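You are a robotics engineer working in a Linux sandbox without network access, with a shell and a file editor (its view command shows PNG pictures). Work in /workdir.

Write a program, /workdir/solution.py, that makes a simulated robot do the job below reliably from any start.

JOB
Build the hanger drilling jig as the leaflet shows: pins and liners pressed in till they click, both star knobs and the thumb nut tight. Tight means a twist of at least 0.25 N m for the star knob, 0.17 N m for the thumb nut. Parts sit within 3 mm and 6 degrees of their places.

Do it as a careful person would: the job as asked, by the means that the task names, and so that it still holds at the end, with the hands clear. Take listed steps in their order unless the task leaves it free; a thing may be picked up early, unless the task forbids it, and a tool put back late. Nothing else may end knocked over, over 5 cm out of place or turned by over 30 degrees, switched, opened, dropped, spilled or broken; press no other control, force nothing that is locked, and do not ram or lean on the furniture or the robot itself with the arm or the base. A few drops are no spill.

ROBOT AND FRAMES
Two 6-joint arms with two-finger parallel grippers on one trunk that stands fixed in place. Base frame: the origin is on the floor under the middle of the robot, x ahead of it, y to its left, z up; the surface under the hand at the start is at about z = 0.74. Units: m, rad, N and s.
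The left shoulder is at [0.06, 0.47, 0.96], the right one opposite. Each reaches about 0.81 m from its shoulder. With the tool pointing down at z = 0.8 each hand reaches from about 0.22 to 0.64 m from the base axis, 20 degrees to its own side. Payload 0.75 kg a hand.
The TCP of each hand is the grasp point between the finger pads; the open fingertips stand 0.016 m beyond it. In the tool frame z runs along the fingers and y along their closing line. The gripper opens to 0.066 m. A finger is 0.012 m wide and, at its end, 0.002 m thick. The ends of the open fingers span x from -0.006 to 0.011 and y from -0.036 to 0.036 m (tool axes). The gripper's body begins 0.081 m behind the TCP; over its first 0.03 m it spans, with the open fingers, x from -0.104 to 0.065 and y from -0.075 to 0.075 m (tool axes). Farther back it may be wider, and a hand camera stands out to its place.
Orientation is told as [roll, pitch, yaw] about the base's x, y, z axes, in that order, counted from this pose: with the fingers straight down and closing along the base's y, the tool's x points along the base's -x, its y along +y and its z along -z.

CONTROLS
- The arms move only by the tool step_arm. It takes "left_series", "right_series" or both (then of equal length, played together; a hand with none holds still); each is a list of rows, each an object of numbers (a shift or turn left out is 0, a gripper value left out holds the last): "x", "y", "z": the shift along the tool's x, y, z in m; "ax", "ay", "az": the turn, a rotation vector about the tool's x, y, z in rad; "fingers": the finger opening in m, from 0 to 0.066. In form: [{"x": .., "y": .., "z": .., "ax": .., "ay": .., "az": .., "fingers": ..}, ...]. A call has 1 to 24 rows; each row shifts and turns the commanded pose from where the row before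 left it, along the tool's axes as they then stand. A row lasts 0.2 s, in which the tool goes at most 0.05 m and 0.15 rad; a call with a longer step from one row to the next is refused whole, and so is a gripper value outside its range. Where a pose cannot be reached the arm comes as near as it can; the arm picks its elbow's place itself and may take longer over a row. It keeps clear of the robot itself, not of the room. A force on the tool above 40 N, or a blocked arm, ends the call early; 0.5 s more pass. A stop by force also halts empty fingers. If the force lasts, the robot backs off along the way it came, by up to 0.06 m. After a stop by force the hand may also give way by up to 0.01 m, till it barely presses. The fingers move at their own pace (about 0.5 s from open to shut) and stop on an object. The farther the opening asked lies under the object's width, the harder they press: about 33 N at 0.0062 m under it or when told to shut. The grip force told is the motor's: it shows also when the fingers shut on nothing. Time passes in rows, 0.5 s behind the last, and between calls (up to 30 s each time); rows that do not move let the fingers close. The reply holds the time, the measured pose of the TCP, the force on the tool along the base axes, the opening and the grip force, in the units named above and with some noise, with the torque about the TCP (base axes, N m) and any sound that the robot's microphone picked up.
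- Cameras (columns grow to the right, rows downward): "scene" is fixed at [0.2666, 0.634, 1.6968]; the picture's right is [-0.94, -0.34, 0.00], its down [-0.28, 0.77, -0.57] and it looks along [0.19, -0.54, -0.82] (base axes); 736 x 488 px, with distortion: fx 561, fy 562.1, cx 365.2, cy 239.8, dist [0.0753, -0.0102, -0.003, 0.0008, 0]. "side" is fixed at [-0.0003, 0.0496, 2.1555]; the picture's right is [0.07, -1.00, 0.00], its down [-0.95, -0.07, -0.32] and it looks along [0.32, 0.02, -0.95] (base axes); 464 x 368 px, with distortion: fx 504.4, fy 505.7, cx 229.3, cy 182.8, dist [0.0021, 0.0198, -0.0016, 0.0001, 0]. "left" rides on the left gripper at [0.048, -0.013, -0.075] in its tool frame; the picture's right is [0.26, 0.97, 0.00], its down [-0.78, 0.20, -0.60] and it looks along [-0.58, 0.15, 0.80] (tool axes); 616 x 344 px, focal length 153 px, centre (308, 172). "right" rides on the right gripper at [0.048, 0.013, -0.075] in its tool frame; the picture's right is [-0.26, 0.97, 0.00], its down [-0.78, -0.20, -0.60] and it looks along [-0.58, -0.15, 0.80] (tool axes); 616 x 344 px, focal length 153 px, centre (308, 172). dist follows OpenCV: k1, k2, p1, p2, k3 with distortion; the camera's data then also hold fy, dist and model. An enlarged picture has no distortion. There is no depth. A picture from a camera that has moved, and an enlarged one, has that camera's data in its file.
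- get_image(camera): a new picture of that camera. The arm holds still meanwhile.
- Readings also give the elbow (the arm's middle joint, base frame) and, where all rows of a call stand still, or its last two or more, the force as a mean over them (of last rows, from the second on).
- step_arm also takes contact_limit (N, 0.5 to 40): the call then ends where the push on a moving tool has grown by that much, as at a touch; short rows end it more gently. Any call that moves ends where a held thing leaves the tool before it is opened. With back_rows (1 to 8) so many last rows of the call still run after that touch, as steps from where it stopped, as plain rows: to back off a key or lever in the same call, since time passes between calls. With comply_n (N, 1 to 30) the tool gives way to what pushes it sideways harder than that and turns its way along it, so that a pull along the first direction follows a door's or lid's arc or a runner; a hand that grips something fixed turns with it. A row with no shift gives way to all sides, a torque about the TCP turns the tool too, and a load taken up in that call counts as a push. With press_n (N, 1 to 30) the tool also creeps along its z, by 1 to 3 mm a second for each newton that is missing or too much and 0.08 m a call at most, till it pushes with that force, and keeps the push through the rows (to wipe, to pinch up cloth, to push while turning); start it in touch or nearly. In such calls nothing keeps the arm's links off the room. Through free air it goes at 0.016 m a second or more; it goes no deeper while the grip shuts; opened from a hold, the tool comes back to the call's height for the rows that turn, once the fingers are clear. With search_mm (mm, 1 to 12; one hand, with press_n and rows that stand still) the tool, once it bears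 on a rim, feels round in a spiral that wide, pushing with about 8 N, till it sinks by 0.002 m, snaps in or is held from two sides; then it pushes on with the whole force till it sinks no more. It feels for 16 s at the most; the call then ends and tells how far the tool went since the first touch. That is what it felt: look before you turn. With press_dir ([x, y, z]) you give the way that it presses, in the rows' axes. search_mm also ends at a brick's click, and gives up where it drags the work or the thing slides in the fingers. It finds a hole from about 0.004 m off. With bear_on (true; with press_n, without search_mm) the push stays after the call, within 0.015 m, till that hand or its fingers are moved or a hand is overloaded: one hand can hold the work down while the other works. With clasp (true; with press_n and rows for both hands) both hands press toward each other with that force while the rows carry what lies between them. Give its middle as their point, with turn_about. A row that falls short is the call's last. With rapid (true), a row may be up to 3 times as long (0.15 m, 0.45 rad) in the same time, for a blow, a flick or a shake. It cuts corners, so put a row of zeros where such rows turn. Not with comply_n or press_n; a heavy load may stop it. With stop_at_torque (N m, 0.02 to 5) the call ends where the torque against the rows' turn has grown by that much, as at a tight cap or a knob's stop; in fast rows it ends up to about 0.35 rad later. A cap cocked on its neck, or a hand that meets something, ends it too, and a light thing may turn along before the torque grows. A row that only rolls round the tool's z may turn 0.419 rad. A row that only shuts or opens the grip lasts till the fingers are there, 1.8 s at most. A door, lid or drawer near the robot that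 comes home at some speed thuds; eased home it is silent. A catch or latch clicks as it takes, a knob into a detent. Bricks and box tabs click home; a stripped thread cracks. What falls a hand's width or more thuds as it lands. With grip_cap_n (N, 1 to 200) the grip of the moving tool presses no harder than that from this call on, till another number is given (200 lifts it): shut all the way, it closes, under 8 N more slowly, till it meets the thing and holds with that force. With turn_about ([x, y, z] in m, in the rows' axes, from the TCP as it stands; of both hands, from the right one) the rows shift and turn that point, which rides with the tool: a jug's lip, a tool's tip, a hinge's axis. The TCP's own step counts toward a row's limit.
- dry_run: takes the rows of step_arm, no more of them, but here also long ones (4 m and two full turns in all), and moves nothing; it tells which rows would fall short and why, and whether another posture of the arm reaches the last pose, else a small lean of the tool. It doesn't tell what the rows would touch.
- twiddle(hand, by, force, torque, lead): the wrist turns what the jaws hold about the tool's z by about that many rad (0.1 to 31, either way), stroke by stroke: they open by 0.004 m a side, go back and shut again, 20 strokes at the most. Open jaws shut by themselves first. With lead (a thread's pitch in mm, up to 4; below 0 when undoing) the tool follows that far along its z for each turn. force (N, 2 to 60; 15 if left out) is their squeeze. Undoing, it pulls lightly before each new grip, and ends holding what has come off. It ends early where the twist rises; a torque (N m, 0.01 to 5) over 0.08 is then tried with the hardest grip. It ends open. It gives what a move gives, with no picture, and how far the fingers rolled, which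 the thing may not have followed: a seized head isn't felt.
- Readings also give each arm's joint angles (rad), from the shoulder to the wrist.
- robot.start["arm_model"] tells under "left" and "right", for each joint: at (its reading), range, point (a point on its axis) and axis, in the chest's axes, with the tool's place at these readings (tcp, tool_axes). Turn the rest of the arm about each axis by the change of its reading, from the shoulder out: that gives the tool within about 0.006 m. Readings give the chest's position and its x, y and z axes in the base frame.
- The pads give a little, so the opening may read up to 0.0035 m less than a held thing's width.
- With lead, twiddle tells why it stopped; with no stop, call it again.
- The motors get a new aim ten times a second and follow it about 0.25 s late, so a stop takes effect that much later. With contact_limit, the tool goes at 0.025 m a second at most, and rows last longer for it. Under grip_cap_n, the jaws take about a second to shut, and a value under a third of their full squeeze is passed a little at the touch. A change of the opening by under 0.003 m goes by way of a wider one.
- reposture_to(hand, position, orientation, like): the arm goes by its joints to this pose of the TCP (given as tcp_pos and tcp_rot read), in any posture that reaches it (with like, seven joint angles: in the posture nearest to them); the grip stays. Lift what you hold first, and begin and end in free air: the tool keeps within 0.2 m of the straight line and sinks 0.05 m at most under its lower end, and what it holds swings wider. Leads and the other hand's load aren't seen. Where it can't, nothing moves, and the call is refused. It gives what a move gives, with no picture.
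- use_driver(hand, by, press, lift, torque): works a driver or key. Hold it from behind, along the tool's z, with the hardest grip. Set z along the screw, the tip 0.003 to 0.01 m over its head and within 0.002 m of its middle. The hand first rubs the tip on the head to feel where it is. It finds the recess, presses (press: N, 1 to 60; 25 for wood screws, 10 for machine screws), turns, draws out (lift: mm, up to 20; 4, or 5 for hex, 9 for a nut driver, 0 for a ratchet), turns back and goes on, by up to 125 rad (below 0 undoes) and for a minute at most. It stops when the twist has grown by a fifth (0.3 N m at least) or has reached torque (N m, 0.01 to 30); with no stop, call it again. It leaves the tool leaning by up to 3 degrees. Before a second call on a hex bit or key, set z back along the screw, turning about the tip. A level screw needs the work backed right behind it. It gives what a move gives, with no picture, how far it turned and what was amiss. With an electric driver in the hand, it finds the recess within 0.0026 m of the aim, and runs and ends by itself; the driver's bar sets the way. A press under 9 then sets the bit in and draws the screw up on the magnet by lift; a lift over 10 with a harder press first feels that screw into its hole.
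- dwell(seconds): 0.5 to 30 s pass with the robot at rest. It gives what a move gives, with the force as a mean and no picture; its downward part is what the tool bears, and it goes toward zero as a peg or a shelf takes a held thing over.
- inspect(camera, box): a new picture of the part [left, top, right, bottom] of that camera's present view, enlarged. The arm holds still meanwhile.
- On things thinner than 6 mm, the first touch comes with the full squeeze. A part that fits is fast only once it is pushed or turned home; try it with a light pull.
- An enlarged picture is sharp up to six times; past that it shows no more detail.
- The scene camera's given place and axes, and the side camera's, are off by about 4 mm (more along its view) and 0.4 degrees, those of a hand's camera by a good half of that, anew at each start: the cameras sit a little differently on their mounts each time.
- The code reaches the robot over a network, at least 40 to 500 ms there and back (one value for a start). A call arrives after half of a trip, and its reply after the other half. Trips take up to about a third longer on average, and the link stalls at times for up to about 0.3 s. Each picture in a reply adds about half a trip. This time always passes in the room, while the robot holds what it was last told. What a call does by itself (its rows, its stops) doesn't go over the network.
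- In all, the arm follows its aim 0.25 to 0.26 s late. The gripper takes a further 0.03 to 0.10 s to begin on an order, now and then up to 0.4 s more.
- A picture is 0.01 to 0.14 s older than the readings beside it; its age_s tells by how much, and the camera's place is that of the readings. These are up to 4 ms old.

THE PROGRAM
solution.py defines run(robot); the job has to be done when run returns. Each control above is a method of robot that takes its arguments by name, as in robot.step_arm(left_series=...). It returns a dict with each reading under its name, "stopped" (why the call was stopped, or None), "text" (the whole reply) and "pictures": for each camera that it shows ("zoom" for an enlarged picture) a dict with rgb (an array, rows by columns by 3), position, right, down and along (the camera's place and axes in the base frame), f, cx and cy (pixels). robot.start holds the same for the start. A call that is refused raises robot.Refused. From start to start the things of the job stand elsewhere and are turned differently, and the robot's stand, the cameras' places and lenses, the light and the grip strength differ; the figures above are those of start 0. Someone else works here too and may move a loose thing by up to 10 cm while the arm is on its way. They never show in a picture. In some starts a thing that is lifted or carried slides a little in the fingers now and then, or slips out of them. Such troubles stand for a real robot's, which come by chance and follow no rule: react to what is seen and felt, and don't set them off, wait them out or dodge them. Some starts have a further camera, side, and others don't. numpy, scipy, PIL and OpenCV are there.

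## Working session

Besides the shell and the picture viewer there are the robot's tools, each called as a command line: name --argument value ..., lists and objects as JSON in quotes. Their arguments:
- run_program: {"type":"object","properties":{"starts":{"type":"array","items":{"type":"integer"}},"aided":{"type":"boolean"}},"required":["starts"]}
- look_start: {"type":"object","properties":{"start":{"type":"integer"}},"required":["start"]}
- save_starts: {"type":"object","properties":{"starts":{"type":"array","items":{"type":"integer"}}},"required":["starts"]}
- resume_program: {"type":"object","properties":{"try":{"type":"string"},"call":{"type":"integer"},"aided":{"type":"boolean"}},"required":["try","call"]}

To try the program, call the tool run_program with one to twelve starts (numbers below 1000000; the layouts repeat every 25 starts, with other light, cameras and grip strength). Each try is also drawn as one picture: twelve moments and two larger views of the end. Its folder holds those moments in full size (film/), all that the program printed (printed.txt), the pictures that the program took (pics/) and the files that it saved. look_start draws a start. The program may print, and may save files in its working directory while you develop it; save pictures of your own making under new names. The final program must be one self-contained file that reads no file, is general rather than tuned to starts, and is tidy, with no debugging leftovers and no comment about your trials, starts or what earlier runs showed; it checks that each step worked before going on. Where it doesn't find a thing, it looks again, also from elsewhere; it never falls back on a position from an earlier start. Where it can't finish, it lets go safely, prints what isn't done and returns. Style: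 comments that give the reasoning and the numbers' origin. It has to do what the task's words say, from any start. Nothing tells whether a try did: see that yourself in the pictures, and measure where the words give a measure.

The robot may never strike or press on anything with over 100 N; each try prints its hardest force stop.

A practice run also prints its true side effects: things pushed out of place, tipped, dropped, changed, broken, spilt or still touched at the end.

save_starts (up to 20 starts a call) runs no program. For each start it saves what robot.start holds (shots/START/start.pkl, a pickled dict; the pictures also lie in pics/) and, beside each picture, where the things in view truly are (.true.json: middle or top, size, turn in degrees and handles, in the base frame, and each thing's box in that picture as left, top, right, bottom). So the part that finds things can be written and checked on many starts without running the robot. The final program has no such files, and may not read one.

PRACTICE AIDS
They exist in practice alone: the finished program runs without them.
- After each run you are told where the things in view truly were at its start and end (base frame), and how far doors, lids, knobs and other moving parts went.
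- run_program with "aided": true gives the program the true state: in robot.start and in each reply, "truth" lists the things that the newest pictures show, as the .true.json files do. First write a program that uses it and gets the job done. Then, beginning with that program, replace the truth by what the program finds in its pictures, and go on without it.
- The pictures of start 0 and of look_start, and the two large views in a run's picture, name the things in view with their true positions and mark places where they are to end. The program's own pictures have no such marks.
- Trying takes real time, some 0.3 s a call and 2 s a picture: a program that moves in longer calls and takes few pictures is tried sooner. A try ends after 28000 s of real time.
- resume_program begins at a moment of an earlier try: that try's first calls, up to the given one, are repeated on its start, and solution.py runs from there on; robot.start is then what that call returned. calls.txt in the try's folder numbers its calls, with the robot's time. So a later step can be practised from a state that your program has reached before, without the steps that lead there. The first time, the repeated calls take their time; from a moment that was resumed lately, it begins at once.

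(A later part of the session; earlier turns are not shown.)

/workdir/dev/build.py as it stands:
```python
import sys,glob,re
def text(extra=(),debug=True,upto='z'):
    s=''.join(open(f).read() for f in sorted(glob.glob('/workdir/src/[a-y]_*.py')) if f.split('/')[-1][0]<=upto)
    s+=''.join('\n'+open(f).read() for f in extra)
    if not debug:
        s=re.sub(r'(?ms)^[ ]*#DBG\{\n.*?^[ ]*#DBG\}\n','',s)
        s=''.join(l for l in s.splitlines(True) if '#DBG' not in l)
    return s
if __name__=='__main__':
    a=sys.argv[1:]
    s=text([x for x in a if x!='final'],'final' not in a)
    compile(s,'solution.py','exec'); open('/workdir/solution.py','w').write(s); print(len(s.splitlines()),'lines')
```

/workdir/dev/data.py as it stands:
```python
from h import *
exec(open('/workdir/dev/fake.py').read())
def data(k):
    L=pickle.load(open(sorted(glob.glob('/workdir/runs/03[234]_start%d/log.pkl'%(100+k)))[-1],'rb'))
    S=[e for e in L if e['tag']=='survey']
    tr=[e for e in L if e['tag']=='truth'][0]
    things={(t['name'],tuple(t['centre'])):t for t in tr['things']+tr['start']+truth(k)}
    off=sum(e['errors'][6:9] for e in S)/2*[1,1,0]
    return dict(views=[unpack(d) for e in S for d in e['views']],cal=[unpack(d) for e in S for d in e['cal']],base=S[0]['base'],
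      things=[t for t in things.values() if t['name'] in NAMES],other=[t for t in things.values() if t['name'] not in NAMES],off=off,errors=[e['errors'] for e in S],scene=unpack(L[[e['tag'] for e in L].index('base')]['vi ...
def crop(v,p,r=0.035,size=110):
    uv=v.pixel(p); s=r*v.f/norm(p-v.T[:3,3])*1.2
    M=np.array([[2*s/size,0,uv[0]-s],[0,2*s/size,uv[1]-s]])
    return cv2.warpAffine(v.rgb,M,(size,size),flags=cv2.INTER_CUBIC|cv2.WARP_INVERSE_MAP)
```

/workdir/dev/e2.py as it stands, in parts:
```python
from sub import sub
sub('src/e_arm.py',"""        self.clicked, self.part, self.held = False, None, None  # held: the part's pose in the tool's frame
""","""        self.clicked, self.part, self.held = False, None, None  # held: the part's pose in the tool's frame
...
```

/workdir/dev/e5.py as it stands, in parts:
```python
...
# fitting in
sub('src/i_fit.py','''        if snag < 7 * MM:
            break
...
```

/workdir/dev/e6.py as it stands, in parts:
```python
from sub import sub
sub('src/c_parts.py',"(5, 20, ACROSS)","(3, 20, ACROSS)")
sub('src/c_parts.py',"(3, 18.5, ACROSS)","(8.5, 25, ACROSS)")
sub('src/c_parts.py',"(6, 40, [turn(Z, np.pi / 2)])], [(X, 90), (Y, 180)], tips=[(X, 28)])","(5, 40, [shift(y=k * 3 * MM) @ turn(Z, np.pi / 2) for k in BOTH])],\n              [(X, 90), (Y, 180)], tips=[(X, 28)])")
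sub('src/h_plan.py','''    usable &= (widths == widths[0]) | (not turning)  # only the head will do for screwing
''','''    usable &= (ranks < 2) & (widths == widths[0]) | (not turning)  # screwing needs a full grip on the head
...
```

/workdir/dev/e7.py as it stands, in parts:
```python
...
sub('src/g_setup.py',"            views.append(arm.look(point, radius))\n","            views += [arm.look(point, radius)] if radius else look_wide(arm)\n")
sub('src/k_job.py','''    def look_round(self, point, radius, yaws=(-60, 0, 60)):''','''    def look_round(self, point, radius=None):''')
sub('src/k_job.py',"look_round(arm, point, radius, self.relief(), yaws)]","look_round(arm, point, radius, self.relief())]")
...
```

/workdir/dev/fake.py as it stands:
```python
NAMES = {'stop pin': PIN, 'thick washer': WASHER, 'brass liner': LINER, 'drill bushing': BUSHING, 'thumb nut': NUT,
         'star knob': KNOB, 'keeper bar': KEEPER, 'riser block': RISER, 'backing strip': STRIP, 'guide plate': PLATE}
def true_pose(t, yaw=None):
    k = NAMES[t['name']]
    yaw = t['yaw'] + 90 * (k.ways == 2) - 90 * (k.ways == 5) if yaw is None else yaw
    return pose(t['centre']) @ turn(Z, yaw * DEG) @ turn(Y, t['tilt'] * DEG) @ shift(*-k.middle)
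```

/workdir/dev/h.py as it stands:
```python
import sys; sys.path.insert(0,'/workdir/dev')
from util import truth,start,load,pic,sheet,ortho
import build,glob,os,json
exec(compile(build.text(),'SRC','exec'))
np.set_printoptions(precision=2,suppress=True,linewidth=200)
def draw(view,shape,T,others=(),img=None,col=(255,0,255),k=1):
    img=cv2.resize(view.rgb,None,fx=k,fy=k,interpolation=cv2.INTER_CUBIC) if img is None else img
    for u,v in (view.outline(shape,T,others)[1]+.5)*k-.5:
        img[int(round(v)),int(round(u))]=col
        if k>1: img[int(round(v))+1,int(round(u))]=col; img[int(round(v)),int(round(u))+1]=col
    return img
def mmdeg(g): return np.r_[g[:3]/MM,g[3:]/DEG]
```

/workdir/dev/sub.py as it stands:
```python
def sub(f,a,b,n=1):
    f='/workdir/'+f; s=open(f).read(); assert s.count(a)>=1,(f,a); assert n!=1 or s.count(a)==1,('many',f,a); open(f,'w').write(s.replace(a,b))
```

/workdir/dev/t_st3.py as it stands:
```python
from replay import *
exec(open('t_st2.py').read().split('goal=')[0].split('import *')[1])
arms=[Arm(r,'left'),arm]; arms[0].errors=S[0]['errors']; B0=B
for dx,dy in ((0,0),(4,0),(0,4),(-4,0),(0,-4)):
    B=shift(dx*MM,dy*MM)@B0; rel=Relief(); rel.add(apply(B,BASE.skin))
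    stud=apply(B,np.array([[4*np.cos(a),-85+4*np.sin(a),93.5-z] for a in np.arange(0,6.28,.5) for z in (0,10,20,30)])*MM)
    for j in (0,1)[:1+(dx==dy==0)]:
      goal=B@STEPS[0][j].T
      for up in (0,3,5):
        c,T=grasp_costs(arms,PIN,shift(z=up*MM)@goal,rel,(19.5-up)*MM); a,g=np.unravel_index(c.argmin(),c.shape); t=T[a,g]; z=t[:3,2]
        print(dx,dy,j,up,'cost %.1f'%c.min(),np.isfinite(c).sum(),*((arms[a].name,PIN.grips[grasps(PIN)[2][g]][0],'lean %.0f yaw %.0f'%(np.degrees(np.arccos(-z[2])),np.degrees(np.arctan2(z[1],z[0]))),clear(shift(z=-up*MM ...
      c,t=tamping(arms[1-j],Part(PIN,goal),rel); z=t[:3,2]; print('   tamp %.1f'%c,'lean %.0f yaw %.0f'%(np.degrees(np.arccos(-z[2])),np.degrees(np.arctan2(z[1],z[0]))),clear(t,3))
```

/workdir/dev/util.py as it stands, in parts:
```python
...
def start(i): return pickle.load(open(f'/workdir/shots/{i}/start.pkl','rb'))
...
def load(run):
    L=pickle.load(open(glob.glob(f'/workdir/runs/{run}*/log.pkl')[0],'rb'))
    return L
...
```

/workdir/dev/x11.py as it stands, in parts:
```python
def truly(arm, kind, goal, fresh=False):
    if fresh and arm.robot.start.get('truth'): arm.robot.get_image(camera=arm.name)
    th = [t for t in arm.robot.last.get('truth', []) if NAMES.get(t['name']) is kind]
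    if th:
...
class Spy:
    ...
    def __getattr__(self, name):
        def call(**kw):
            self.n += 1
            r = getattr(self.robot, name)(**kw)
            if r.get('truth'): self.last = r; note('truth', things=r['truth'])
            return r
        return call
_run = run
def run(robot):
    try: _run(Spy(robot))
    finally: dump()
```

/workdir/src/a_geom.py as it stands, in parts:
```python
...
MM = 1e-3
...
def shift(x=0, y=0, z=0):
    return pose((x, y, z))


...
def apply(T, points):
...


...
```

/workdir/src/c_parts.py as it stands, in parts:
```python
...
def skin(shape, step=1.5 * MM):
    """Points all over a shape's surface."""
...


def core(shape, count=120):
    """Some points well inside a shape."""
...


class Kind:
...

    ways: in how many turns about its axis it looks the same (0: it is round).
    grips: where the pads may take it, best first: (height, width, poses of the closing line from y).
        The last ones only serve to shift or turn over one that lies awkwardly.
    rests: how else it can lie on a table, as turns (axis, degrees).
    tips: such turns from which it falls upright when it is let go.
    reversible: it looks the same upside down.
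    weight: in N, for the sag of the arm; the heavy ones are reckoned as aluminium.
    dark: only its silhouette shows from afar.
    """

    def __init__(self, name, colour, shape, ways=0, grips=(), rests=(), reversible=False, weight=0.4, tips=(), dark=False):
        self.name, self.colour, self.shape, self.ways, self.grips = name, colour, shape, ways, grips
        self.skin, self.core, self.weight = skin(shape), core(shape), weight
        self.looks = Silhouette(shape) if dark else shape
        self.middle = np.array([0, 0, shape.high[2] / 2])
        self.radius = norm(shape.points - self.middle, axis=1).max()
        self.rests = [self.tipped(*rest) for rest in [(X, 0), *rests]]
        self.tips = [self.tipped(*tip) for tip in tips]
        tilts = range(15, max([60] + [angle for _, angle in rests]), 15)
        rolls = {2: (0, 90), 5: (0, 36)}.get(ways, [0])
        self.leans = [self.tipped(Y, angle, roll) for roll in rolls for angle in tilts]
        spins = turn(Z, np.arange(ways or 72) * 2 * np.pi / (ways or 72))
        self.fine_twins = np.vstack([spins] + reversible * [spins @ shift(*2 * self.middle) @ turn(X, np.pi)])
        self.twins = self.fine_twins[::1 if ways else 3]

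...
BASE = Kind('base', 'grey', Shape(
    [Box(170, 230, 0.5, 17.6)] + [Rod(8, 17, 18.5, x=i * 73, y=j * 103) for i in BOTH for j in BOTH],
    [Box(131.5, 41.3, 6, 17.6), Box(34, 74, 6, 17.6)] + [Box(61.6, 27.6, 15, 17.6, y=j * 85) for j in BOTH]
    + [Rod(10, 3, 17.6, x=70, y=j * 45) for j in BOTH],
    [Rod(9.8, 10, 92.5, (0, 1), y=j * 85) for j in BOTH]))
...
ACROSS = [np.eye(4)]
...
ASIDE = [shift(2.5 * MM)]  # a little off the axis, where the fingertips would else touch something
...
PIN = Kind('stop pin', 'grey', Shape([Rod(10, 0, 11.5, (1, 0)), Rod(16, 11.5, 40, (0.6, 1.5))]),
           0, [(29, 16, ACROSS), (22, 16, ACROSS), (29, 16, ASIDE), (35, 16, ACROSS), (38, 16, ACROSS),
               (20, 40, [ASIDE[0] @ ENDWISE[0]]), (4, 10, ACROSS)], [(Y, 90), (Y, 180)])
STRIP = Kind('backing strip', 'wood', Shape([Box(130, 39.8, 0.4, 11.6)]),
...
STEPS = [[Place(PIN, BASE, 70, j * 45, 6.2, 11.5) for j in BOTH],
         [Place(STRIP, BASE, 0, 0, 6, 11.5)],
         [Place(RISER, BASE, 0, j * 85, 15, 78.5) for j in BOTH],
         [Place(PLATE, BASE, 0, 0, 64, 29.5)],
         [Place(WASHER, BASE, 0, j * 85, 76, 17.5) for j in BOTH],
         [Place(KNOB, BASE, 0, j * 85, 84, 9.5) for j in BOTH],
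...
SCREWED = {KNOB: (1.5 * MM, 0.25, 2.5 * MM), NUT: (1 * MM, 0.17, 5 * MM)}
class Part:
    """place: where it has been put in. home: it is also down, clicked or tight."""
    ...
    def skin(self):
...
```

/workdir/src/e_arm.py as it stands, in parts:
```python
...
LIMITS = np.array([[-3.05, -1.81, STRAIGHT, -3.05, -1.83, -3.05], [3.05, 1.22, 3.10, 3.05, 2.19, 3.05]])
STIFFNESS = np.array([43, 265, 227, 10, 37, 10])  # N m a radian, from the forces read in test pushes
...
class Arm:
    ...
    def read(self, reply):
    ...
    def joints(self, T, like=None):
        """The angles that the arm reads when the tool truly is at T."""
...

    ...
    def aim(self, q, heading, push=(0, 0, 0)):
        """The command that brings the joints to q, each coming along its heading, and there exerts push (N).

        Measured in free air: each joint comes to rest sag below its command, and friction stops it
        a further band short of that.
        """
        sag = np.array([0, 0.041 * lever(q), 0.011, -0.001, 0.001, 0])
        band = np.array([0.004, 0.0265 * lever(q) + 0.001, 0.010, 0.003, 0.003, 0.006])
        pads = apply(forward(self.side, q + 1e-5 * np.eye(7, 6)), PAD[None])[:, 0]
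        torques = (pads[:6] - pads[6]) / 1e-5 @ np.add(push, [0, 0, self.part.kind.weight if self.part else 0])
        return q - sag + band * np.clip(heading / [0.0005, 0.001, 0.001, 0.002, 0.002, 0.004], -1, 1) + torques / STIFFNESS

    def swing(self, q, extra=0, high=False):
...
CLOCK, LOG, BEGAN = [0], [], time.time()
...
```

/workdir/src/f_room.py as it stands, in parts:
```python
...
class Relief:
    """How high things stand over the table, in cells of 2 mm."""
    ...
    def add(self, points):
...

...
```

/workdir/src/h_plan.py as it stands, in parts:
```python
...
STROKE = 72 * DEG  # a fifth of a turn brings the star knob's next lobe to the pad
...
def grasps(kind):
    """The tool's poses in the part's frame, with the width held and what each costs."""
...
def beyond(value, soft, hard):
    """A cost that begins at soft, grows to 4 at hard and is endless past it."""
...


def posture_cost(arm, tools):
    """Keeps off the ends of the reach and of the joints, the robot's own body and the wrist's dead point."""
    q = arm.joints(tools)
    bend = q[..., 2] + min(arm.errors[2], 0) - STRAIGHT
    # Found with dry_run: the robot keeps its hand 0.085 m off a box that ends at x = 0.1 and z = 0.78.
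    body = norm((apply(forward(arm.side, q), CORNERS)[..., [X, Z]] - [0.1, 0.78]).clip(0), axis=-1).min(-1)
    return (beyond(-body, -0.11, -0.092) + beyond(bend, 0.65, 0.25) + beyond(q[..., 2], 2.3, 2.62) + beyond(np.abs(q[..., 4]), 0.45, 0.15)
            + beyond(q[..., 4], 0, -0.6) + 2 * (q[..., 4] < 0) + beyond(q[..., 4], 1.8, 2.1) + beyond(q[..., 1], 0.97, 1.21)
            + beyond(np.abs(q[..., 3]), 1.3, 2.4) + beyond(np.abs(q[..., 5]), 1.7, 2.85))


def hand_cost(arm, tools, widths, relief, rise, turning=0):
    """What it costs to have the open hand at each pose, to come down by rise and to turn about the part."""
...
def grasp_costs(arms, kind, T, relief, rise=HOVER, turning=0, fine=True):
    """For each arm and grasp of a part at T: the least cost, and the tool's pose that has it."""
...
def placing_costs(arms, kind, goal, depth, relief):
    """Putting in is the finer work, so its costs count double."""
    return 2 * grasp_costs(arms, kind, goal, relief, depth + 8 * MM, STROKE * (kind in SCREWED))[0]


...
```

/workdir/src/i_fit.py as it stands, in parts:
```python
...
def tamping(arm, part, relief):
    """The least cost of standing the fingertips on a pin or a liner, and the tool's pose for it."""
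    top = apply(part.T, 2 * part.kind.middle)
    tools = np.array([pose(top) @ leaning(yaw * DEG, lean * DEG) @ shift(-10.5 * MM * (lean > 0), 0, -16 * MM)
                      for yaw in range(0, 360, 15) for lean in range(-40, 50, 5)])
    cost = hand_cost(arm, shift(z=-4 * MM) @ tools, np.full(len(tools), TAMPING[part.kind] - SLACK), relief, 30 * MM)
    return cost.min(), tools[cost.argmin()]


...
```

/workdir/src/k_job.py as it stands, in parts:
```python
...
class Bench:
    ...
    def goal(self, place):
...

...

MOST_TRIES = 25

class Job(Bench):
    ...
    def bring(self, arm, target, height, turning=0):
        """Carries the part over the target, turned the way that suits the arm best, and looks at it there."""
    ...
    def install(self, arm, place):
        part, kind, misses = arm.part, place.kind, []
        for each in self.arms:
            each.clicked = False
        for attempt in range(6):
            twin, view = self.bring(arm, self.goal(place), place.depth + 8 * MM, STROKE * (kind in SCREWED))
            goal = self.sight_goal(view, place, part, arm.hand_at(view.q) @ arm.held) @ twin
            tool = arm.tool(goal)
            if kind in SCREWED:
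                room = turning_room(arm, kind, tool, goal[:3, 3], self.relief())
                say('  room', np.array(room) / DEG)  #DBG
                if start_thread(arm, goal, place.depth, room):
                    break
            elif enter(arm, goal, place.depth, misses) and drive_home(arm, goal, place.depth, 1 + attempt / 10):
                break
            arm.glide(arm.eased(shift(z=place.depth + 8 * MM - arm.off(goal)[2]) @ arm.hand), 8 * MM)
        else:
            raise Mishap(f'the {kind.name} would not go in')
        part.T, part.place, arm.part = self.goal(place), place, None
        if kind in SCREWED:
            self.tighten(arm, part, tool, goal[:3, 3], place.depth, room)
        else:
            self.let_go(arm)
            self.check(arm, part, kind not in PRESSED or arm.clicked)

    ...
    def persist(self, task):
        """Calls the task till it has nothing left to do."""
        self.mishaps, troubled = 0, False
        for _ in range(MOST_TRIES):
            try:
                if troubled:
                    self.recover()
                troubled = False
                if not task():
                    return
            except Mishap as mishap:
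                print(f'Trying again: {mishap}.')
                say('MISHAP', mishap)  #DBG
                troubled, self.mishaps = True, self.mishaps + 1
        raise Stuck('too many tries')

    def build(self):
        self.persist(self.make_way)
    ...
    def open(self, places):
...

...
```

```bash
cd /workdir; cat > /tmp/e3.py <<'E'
import sys; sys.path.insert(0,'/workdir/dev')
from sub import sub
sub('src/h_plan.py','beyond(q[..., 1], 0.97, 1.21)','beyond(q[..., 1], 0.97, 1.215)')
sub('src/h_plan.py','''    return 2 * grasp_costs(arms, kind, goal, relief, depth + 8 * MM, STROKE * (kind in SCREWED))[0]''',
'''    return 2 * grasp_costs(arms, kind, shift(z=kind.proud) @ goal, relief, depth + 8 * MM - kind.proud, STROKE * (kind in SCREWED))[0]''')
sub('src/k_job.py','''            twin, view = self.bring(arm, self.goal(place), place.depth + 8 * MM, STROKE * (kind in SCREWED))''',
'''            twin, view = self.bring(arm, shift(z=kind.proud) @ self.goal(place), place.depth + 8 * MM - kind.proud, STROKE * (kind in SCREWED))''')
sub('src/c_parts.py','''    dark: only its silhouette shows from afar.
''','''    dark: only its silhouette shows from afar.
    proud: how far over its seat it may be let go, to be pushed home with the fingertips.
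''')
sub('src/c_parts.py','''weight=0.4, tips=(), dark=False):
        self.name, self.colour, self.shape, self.ways, self.grips = name, colour, shape, ways, grips
        self.skin, self.core, self.weight = skin(shape), core(shape), weight
''','''weight=0.4, tips=(),
                 dark=False, proud=0):
        self.name, self.colour, self.shape, self.ways, self.grips = name, colour, shape, ways, grips
        self.skin, self.core, self.weight, self.proud = skin(shape), core(shape), weight, proud
''')
sub('src/c_parts.py','''(4, 10, ACROSS)], [(Y, 90), (Y, 180)])''','''(4, 10, ACROSS)], [(Y, 90), (Y, 180)], proud=4 * MM)''')
sub('src/e_arm.py','''        return q - sag + band * np.clip(heading / [0.0005, 0.001, 0.001, 0.002, 0.002, 0.004], -1, 1) + torques / STIFFNESS
''','''        lead = band * np.clip(heading / [0.0005, 0.001, 0.001, 0.002, 0.002, 0.004], -1, 1)
        return np.clip(q - sag + lead + torques / STIFFNESS, *LIMITS)
''')
sub('src/i_fit.py','for lean in range(-40, 50, 5)])','for lean in range(-40, 65, 5)])')
sub('src/i_fit.py','cost = hand_cost(arm, shift(z=-4 * MM) @ tools,','cost = hand_cost(arm, shift(z=-2 * MM) @ tools,')
sub('src/k_job.py','MOST_TRIES = 25','MOST_TRIES, MOST_MISHAPS = 25, 10  # for each step')
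sub('src/k_job.py','''                troubled, self.mishaps = True, self.mishaps + 1
''','''                troubled, self.mishaps = True, self.mishaps + 1
                if self.mishaps > MOST_MISHAPS:
                    break
''')
E
python3 /tmp/e3.py; grep -n LIMITS src/*; cd dev; export OMP_NUM_THREADS=1; python3 - <<'E'
from data import *
for j in start(0)['arm_model']['left']['joints']: print(j['range'])
E
sed -i 's/for up in (0,3,5)/for up in (4,7)/; s/tamping(arms\[1-j\],Part(PIN,goal),rel)/min((tamping(a,Part(PIN,goal),rel) for a in arms),key=lambda t:t[0])/' t_st3.py; python3 t_st3.py
```

```text
src/e_arm.py:8:LIMITS = np.array([[-3.05, -1.81, STRAIGHT, -3.05, -1.83, -3.05], [3.05, 1.22, 3.10, 3.05, 2.19, 3.05]])
src/e_arm.py:167:        return np.clip(q - sag + lead + torques / STIFFNESS, *LIMITS)
399 72 76
0 0 0 4 cost 21.2 7 left 35 lean 60 yaw -35 [30.6, 68.2, 33.9] [0.72, 1.21, 0.74, -0.6, 0.15, 0.72]
0 0 0 7 cost 17.1 14 left 38 lean 55 yaw -35 [30.3, 51.9, 33.9] [0.72, 1.21, 0.7, -0.3, 0.26, -2.72]
   tamp 11.2 lean 55 yaw -45 [48.2, 81.0, 49.8]
0 0 1 4 cost 10.4 63 left 35 lean 35 yaw -25 [79.4, 123.1, 108.9] [0.63, 1.09, 0.78, -0.12, 0.65, -2.83]
0 0 1 7 cost 8.4 72 left 29 lean 35 yaw -25 [76.9, 121.5, 108.4] [0.63, 1.1, 0.78, -0.12, 0.65, -2.82]
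   tamp 6.7 lean 60 yaw -75 [173.5, 208.0, 161.2]
4 0 0 4 cost 88.7 2 right 38 lean 60 yaw 55 [-1.2, 25.8, -5.0] [0.55, 1.18, 0.85, 1.26, 0.42, 1.66]
4 0 0 7 cost 21.7 7 left 38 lean 60 yaw -35 [32.1, 67.9, 34.2] [0.71, 1.21, 0.71, -0.51, 0.17, 0.62]
   tamp 21.7 lean 60 yaw 60 [8.7, 22.2, 7.4]
0 4 0 4 cost 12.2 8 left 38 lean 55 yaw -40 [35.6, 73.2, 37.6] [0.69, 1.21, 0.68, 0.05, 0.26, 0.02]
0 4 0 7 cost 11.5 15 left 35 lean 55 yaw -40 [33.9, 73.3, 37.2] [0.69, 1.21, 0.68, 0.05, 0.26, 0.02]
   tamp 10.6 lean 55 yaw -45 [48.2, 81.0, 49.8]
-4 0 0 4 cost 12.1 11 left 38 lean 55 yaw -40 [35.6, 73.2, 37.6] [0.7, 1.21, 0.69, 0.02, 0.26, 0.05]
-4 0 0 7 cost 11.4 20 left 35 lean 55 yaw -40 [33.9, 73.3, 37.2] [0.7, 1.21, 0.69, 0.02, 0.26, 0.05]
   tamp 10.6 lean 55 yaw -45 [48.2, 81.0, 49.8]
0 -4 0 4 cost 49.2 5 left 38 lean 70 yaw -35 [37.2, 71.7, 35.7] [0.73, 1.21, 0.84, 0.81, -0.21, -0.69]
0 -4 0 7 cost 21.5 13 left 38 lean 60 yaw -35 [32.1, 67.9, 34.2] [0.72, 1.21, 0.72, -0.55, 0.18, 0.66]
   tamp 20.6 lean 60 yaw 60 [8.7, 22.2, 7.4]Traceback (most recent call last):
  File "<stdin>", line 2, in <module>
KeyError: 'joints'
```

```bash
cd /workdir/runs; t=$(grep "riser would not" 040_start314/say.txt | awk '{print $1}'); awk -v t=$t '$1>t-135 && $1<t+1' 040_start314/say.txt | cut -c1-150; grep -B6 "missed the washer\|sits badly" 040_start316/say.txt | cut -c1-170
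```

```text
 322.4     peck [0. 0.] from [ 0.  -0.1 13.9] [ 2.7 -0.2  6.3 -0.1 -0.6 -0.3] F [-6.2  4.5  5.6] M [ 1.1 -0.4 -0.8] w 39.1
 323.4     down [ 2.9 -0.6  6.  -0.2 -0.6 -0.1] F [-10.3   9.3  10. ] M [ 0.9 -1.3 -2.2] w 39.1
 327.2     jiggled [ 1.1 -0.8  5.2 -0.7  0.1  0.3] F [ 3.3 -1.9  7.2] M [-0.8  2.4  0.6] w 39.1
 331.0     jiggled [-0.5 -0.6  1.8 -0.5  0.3  0.3] F [ 1.5 -1.5  3. ] M [ 0.   1.9 -0.7] w 39.1
 334.2   holder [-0.1 -0.1  0.1 -0.   0.   0. ] 0.86 690
 334.2   CHECK [ 0.  -0.1  0.5  0.1  0.  -0. ] 0.96 161
 334.2    truth [0.52, 0.12, 0.752] 90.0 0
 334.2 MOVE riser left cost 0.0 
 339.6 pick riser left lean 0 q [ 0.6  0.2  2.3 -0.   0.7 -0.6] seen [ 0.2 -0.   0.  -0.  -0.1  0.3] 0.74
 343.9   gripped 25.8 22.1 off [ 0.7 -1.   0.7 -0.1 -0.2 -0.2]
 345.1   place cost 0.0
 349.2   held [-1.7 -0.4  0.1  0.5 -2.  -0.3] 0.67 165 or [-10.8  -0.3   1.    0.5 -13.6  -0.4] 0.81 opening 25.8
 349.2   holder [-0.1 -0.2 -0.1 -0.  -0.   0. ] 0.76 256
 354.2     peck [0. 0.] from [ 0.5 -0.1 82.4] [ 0.3 -0.3 70.   0.1 -0.  -0.1] F [ 1.8 -1.3  1.6] M [0.6 0.7 0. ] w 25.8
 359.4     wriggled [-0.8 -0.2 54.8  0.2 -0.2 -0.2] F [ 4.  -1.6  2.4] M [ 1.   1.4 -1.5] w 25.8
 362.4     down [ 1.6 -0.1  4.4 -0.1 -0.5  0. ] F [-2.3  2.   9.3] M [ 0.7  2.9 -0.6] w 25.8
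 366.3     jiggled [ 0.3 -0.6  4.6 -0.3 -0.   0.1] F [-6.9  4.4  3.5] M [-0.6  2.7 -0.5] w 25.8
 370.2     jiggled [ 1.  -0.9  4.2 -0.6 -0.2  0. ] F [ 6.5 -3.8  6.7] M [-0.7  2.6 -1.2] w 25.8
 373.0   place cost 0.0
 376.6   centring [1.1 0.8 0.7]
 376.6   held [ 1.   0.2  1.  -0.2  1.   0.3] 0.63 161 or [-6.7  0.   5.3  0.  -7.   0.1] 0.82 opening 25.8
 376.6   holder [-0.3 -0.5 -0.2 -0.  -0.   0.1] 0.71 285
 379.6     peck [0. 0.] from [-0.1 -0.6 81.5] [ 0.7 -1.1 77.4 -0.3 -0.3 -0.2] F [ 9.3 -4.7 12.7] M [2.5 2.7 0.1] w 25.8
 382.1     peck [0.  0.8] from [ 0.2  0.4 82.3] [ 1.2 -0.3 77.5 -0.3 -0.5  0.1] F [ 6.2 -3.6 11.5] M [2.1 2.6 0.2] w 25.8
 384.5     peck [-1.2  0.5] from [-0.8  0.6 80.9] [-0.   0.  77.6 -0.3 -0.3  0.1] F [10.5 -4.7 12. ] M [ 2.1  2.1 -0.6] w 25.8
 389.9     rubbed [ 3.2  0.8 77.9  0.1 -0.2  0.8] F [ 1.4 -1.8 -2.7] M [ 0.1 -1.4 -0.7] w 25.8
 391.3     after [ 2.   1.1 77.7 -0.4 -0.7  0.2] F [ 9.  -4.6 -1.4] M [ 0.4 -1.2  1. ] w 25.8
 392.4   place cost 0.1
 396.0   centring [0.8 0.7 0.5]
 396.0   held [ 0.2  0.1 -0.1  0.   0.1  0. ] 0.82 169 or [-2.2  0.2 -4.2 -0.1 -4.7 -0.1] 0.82 opening 25.8
 396.0   holder [-0.5 -0.3  0.2 -0.  -0.   0.1] 0.63 191
 399.4     peck [-1.5 -1. ] from [-0.9 -1.  80.5] [-0.1 -1.3 77.3 -0.1 -0.4  0.2] F [ 9.9 -5.4 13.3] M [2.5 2.2 0.4] w 25.8
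 404.8     rubbed [ 3.4 -1.1 77.  -0.  -0.2  0.9] F [15.4 -9.1  1. ] M [ 0.5  0.7 -1.4] w 25.8
 406.3     after [ 2.1 -2.3 77.  -0.5 -0.9  0. ] F [18.1 -9.8  0.9] M [1.1 0.5 0.7] w 25.8
 407.2   place cost 2.1
 410.8   centring [0.7 0.5 0.6]
 410.8   held [ 0.1  0.1 -0.  -0.1  0.1  0. ] 0.80 173 or [ 1.8  0.2 -3.  -0.1  0.6 -0. ] 0.85 opening 25.8
 410.8   holder [-0.3 -0.4 -0.1  0.  -0.   0.1] 0.66 191
 415.0     peck [1.  1.5] from [ 0.9  1.3 80.8] [ 1.4  0.9 77.3 -0.3 -0.3  0.1] F [-6.2  3.1  8.6] M [1.3 0.9 0.6] w 25.8
 420.4     rubbed [ 3.   0.9 77.5  0.1 -0.2  0.7] F [ 6.  -4.2 -1.3] M [ 0.1 -0.6 -1.2] w 25.8
 421.8     after [ 4.2  1.9 77.3 -0.5 -0.8  0.4] F [18.1 -7.9  2.6] M [0.9 1.2 0.6] w 25.8
 422.8   place cost 2.1
 426.4   centring [0.5 0.6 0.6]
 426.4   held [-0.1  0.   0.1  0.1 -0.1 -0.2] 0.82 175 or [ 1.8  0.1 -2.9 -0.1  0.5 -0. ] 0.85 opening 25.8
 426.4   holder [-0.1 -0.1  0.1 -0.1 -0.  -0.1] 0.64 197
 430.5     peck [ 1.8 -1. ] from [ 1.4 -0.8 81.7] [ 1.8 -1.1 77.4 -0.  -0.1  0.1] F [-6.8  4.8  7.5] M [1.7 1.8 0.2] w 25.8
 435.9     rubbed [ 2.7  0.  77.1  0.1 -0.2  0.8] F [17.7 -9.1  1. ] M [ 0.5  1.2 -0.8] w 25.8
 437.1     after [ 4.5 -1.3 77.1 -0.4 -0.7  0. ] F [13.2 -6.3 -0.6] M [ 1.2 -0.5  0.9] w 25.8
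 438.1   place cost 2.1
 441.7   centring [0.6 0.6 0.6]
 441.7   held [ 0.2 -0.  -0.2  0.   0.1  0.1] 0.76 177 or [ 1.9  0.1 -3.  -0.1  0.6  0.1] 0.86 opening 25.8
 441.7   holder [-0.2 -0.2 -0.1 -0.  -0.  -0. ] 0.84 187
 444.8     peck [-2.   0.5] from [-1.3  0.3 81.1] [-0.4 -0.3 80.9 -0.3 -0.6  0.1] F [ 7.5 -3.9 14.9] M [ 2.2  3.3 -0.3] w 25.8
 450.3     rubbed [ 3.2 -1.3 80.9 -0.3 -0.4  1. ] F [14.5 -9.2  3.1] M [ 1.2  0.6 -1.3] w 25.8
 451.9     after [ 1.4 -0.9 80.7 -0.7 -1.   0.3] F [ 9.7 -4.8 12.5] M [1.1 2.6 1.2] w 25.8
 452.8 MISHAP the riser would not go in
 486.2   holder [ 0.1 -0.2  0.3 -0.1  0.  -0. ] 0.77 240
 486.2   CHECK [-0.3  0.5  0.3  0.  -1.1  0. ] 0.67 185
 486.2    truth [0.519, 0.155, 0.82] 137.0 1
 486.2 MOVE washer left cost 4.5 
 493.0 pick washer left lean 25 q [ 1.   0.9  1.1  0.1  0.7 -0.2] seen [ 0.1  0.1  0.2 -0.  -0.   0.5] 0.79
 497.1   gripped 0.0 17.8 off [ 0.4 -0.4 -0.4 -0.2  0.   0.2]
 498.1 MISHAP the fingers missed the washer
--
 944.4     after [-2.1 -0.8  6.  -0.   0.1 -0.2] F [-3.5 -3.2  8. ] M [-1.7  1.4  0.3] w 24.1
 945.5     down [ 2.7  1.8  7.8  0.7 -0.6 -0.5] F [-11.5 -17.5  10.7] M [-0.5  1.1 -1.1] w 24.1
 950.7     wriggled [-0.3 10.4  9.2  1.3 -0.7  0.8] F [2.4 4.7 4. ] M [0.4 0.2 1.1] w 24.1
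 951.7   place cost 3.6
 955.5   held [-1.4 -0.3 -0.5 -0.1  1.6  0.4] 0.51 180 or [-2.6 -0.4 -2.7  0.6 -3.2 -1.4] 0.81 opening 24.1
 955.5   place cost inf
 955.5 MISHAP the liner sits badly in the fingers
```

```bash
cd /workdir/dev; export OMP_NUM_THREADS=1; python3 - <<'E'
from data import *
m=start(0)['arm_model']['left']; print(m if not isinstance(m,dict) else {k:(v if k!='x' else 0) for k,v in m.items()}.keys())
print([j['range'] for v in m.values() if isinstance(v,list) for j in v if isinstance(j,dict)])
E
cat > t_st4.py <<'E'
from replay import *
import glob
exec('def box'+open('t_st2.py').read().split('def box')[1].split('goal=')[0])
r=types.SimpleNamespace(start=start(0)); r.start.setdefault('stopped',None); r.start.setdefault('text','')
for f in sorted(glob.glob('/workdir/runs/040*/log.pkl')+glob.glob('/workdir/runs/037*/log.pkl')):
    L=pickle.load(open(f,'rb')); S=[e for e in L if e['tag']=='survey']
    st=[t for e in L if e['tag']=='truth' for t in e['things'] if t['name']=='backing strip'][-1]['centre'] if '303' not in f else [.57,.02]
    B=shift(.57-st[0],.02-st[1])@S[0]['base']; arms=[Arm(r,'left'),Arm(r,'right')]
    for a,s in zip(arms,S): a.errors=s['errors']
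    rel=Relief(); rel.add(apply(B,BASE.skin)); goal=B@STEPS[0][0].T; out=[]
    stud=apply(B,np.array([[4*np.cos(a),-85+4*np.sin(a),93.5-z] for a in np.arange(0,6.28,.5) for z in (0,10,20,30)])*MM)
    for up in (0,4,7):
        c,T=grasp_costs(arms,PIN,shift(z=up*MM)@goal,rel,(19.5-up)*MM); a,g=np.unravel_index(c.argmin(),c.shape); t=T[a,g]; z=t[:3,2]
        out.append('%d: %.1f %s'%(up,c.min(),'%s %d lean %.0f q4 %.2f'%(arms[a].name,PIN.grips[grasps(PIN)[2][g]][0],np.degrees(np.arccos(-z[2])),arms[a].joints(t)[4]) if np.isfinite(c.min()) else ''))
    print(f[14:26],' | '.join(out),'tamp %.1f'%min(tamping(a,Part(PIN,goal),rel)[0] for a in arms),flush=True)
E
python3 t_st4.py
```

```text
dict_keys(['at', 'range', 'point', 'axis', 'slides', 'tcp', 'tool_axes'])
[]
037_start250 0: inf  | 4: 87.9 right 38 lean 50 q4 0.51 | 7: 24.5 left 38 lean 70 q4 -0.19 tamp 19.9
037_start254 0: inf  | 4: 21.2 left 38 lean 60 q4 0.18 | 7: 17.1 left 38 lean 55 q4 0.29 tamp 19.7
037_start255 0: inf  | 4: 21.5 left 38 lean 60 q4 0.17 | 7: 20.8 left 35 lean 60 q4 0.17 tamp 20.5
037_start258 0: inf  | 4: 74.4 right 38 lean 50 q4 0.58 | 7: 61.3 right 38 lean 45 q4 0.55 tamp 20.6
037_start261 0: 47.7 left 38 lean 65 q4 0.15 | 4: 45.9 left 38 lean 60 q4 0.20 | 7: 17.3 left 38 lean 55 q4 0.25 tamp 11.3
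037_start262 0: inf  | 4: inf  | 7: 62.2 right 38 lean 45 q4 0.51 tamp 20.0
040_start303 0: 22.0 left 38 lean 60 q4 0.15 | 4: 21.2 left 35 lean 60 q4 0.15 | 7: 17.1 left 38 lean 55 q4 0.26 tamp 11.2
040_start313 0: inf  | 4: 73.4 right 38 lean 50 q4 0.54 | 7: 50.0 right 38 lean 60 q4 0.59 tamp 20.3
040_start314 0: inf  | 4: 73.6 right 38 lean 50 q4 0.54 | 7: 58.2 right 38 lean 45 q4 0.56 tamp 20.5
040_start315 0: 51.7 right 38 lean 70 q4 0.56 | 4: 20.2 right 38 lean 40 q4 0.66 | 7: 19.5 right 35 lean 40 q4 0.66 tamp 19.2
040_start316 0: 46.0 left 38 lean 60 q4 0.19 | 4: 12.6 left 38 lean 55 q4 0.24 | 7: 11.9 left 35 lean 55 q4 0.24 tamp 11.0
040_start317 0: 50.3 right 38 lean 65 q4 0.56 | 4: 49.1 right 38 lean 60 q4 0.55 | 7: 48.4 right 35 lean 60 q4 0.55 tamp 19.6
```

```bash
cd /workdir; cat > /tmp/e4.py <<'E'
import sys; sys.path.insert(0,'/workdir/dev')
from sub import sub
sub('src/h_plan.py','''beyond(q[..., 1], 0.97, 1.215)
            + ''','''beyond(q[..., 1], 0.97, 1.22)
            + 4 * (q[..., 1] > 1.2) + ''')
sub('src/c_parts.py','''(38, 16, ACROSS),
               (20''','''(38, 16, ACROSS + ASIDE),
               (20''')
sub('src/c_parts.py','proud=4 * MM','proud=5 * MM')
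E
python3 /tmp/e4.py; cd dev; export OMP_NUM_THREADS=1; python3 - <<'E'
from data import *
print(start(0)['arm_model']['left']['range'])
E
sed -i 's/for up in (0,4,7)/for up in (5,8)/' t_st4.py; python3 t_st4.py
```

```text
[[-3.05433, 3.05433], [-1.81514, 1.22173], [0.0, 0.0], [0.03491, 3.10669], [-3.05433, 3.05433], [-1.8326, 2.19911], [-3.05433, 3.05433]]
037_start250 5: 24.9 right 38 lean 40 q4 0.74 | 8: 19.0 left 38 lean 55 q4 0.28 tamp 19.8
037_start254 5: 24.3 right 38 lean 40 q4 0.69 | 8: 14.3 left 38 lean 55 q4 0.28 tamp 15.0
037_start255 5: 24.8 left 35 lean 60 q4 0.17 | 8: 14.2 left 38 lean 55 q4 0.27 tamp 20.4
037_start258 5: 45.6 right 38 lean 45 q4 0.54 | 8: 45.4 right 38 lean 45 q4 0.54 tamp 20.5
037_start261 5: 20.9 left 38 lean 60 q4 0.16 | 8: 14.5 left 38 lean 55 q4 0.24 tamp 15.2
037_start262 5: 24.6 right 38 lean 40 q4 0.70 | 8: 24.4 right 38 lean 40 q4 0.70 tamp 19.9
040_start303 5: 20.6 left 38 lean 60 q4 0.17 | 8: 14.4 left 38 lean 55 q4 0.25 tamp 15.0
040_start313 5: 45.1 right 38 lean 45 q4 0.50 | 8: 45.0 right 38 lean 45 q4 0.51 tamp 20.2
040_start314 5: 49.7 right 38 lean 45 q4 0.55 | 8: 19.1 left 38 lean 55 q4 0.30 tamp 20.4
040_start315 5: 18.9 right 38 lean 40 q4 0.65 | 8: 18.7 right 38 lean 40 q4 0.65 tamp 19.1
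040_start316 5: 16.2 left 38 lean 55 q4 0.27 | 8: 14.2 left 38 lean 55 q4 0.22 tamp 10.9
040_start317 5: 19.9 right 38 lean 40 q4 0.68 | 8: 19.2 left 38 lean 55 q4 0.29 tamp 19.5
```

```bash
cd /workdir; python3 - <<'E'
import sys; sys.path.insert(0,'/workdir/dev')
from sub import sub
sub('src/i_fit.py','cost = hand_cost(arm, shift(z=-2 * MM) @ tools,','cost = hand_cost(arm, shift(z=-4 * MM) @ tools,')
sub('dev/x11.py','''            self.n += 1
''','''            self.n += 1
            if CLOCK[0] > 1900: raise SystemError('dev time cap')
''')
sub('dev/x11.py','''    try: _run(Spy(robot))
''','''    try: _run(Spy(robot))
    except SystemError as e: print(e)
''')
E
python3 dev/build.py dev/fake.py dev/x11.py; cd dev; export OMP_NUM_THREADS=1; cat t_plan.py; timeout 300 python3 t_plan.py 3 2>&1 | tail -30
```

```text
2273 lines
from off import *
def walk(k,verbose=False):
    job,d=bench(k); out=[]; t0=time.time()
    def carry(part,m,place):
        job.out=m.arm
        if verbose or not place or m.cost>18: out.append('%s%s:%s%.0f'%(part.kind.name.split()[-1],'' if place else '>' if m.target[2,2]>.9 else '~',m.arm.name[0],m.cost))
        if place: part.T,part.place,part.home=job.goal(place),place,True
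        else: part.T=m.target
    job.carry=carry
    job.persist(job.make_way); out.append('|')
    for job.step in STEPS:
        try: job.persist(job.work)
        except Stuck as e:
            out.append('STUCK(%s %s)'%(job.step[0].kind.name,[np.rint(p.middle*1e3) for p in job.loose(job.step[0].kind)]))
            for place in job.open(job.step):
                part=job.loose(place.kind)[0]; part.T,part.place,part.home=job.goal(place),place,True
    import resource
    print(k,'base',np.rint(d['base'][:2,3]*1e3),round(time.time()-t0),'s',resource.getrusage(0).ru_maxrss//1000,' '.join(out),flush=True)
if __name__=='__main__':
    for k in map(int,sys.argv[1:]): walk(k)
3 base [572.  35.] 86 s 337 bushing>:l11 | pin:l18 pin>:r63 pin:l51 strip>:l34 strip:l22 riser>:l25 washer>:r18 bar>:r23
```

```bash
cd /workdir && ls && wc -l src/* solution.py && python3 -c "import ast;ast.parse(open('solution.py').read())" && ls runs | tail -15
```

```text
dev
pics
runs
shots
solution.py
src
src_bak1
src_bak2
src_bak3
src_bak4
start0
    87 src/a_geom.py
   155 src/b_shapes.py
   151 src/c_parts.py
   187 src/d_vision.py
   314 src/e_arm.py
    89 src/f_room.py
   117 src/g_setup.py
   130 src/h_plan.py
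   225 src/i_fit.py
   209 src/j_find.py
   581 src/k_job.py
  2273 solution.py
  4518 total
038_start264
038_start265
038_start266
038_start268
038_start269
039_start280
039_start288
039_start290
039_start294
040_start303
040_start313
040_start314
040_start315
040_start316
040_start317
```

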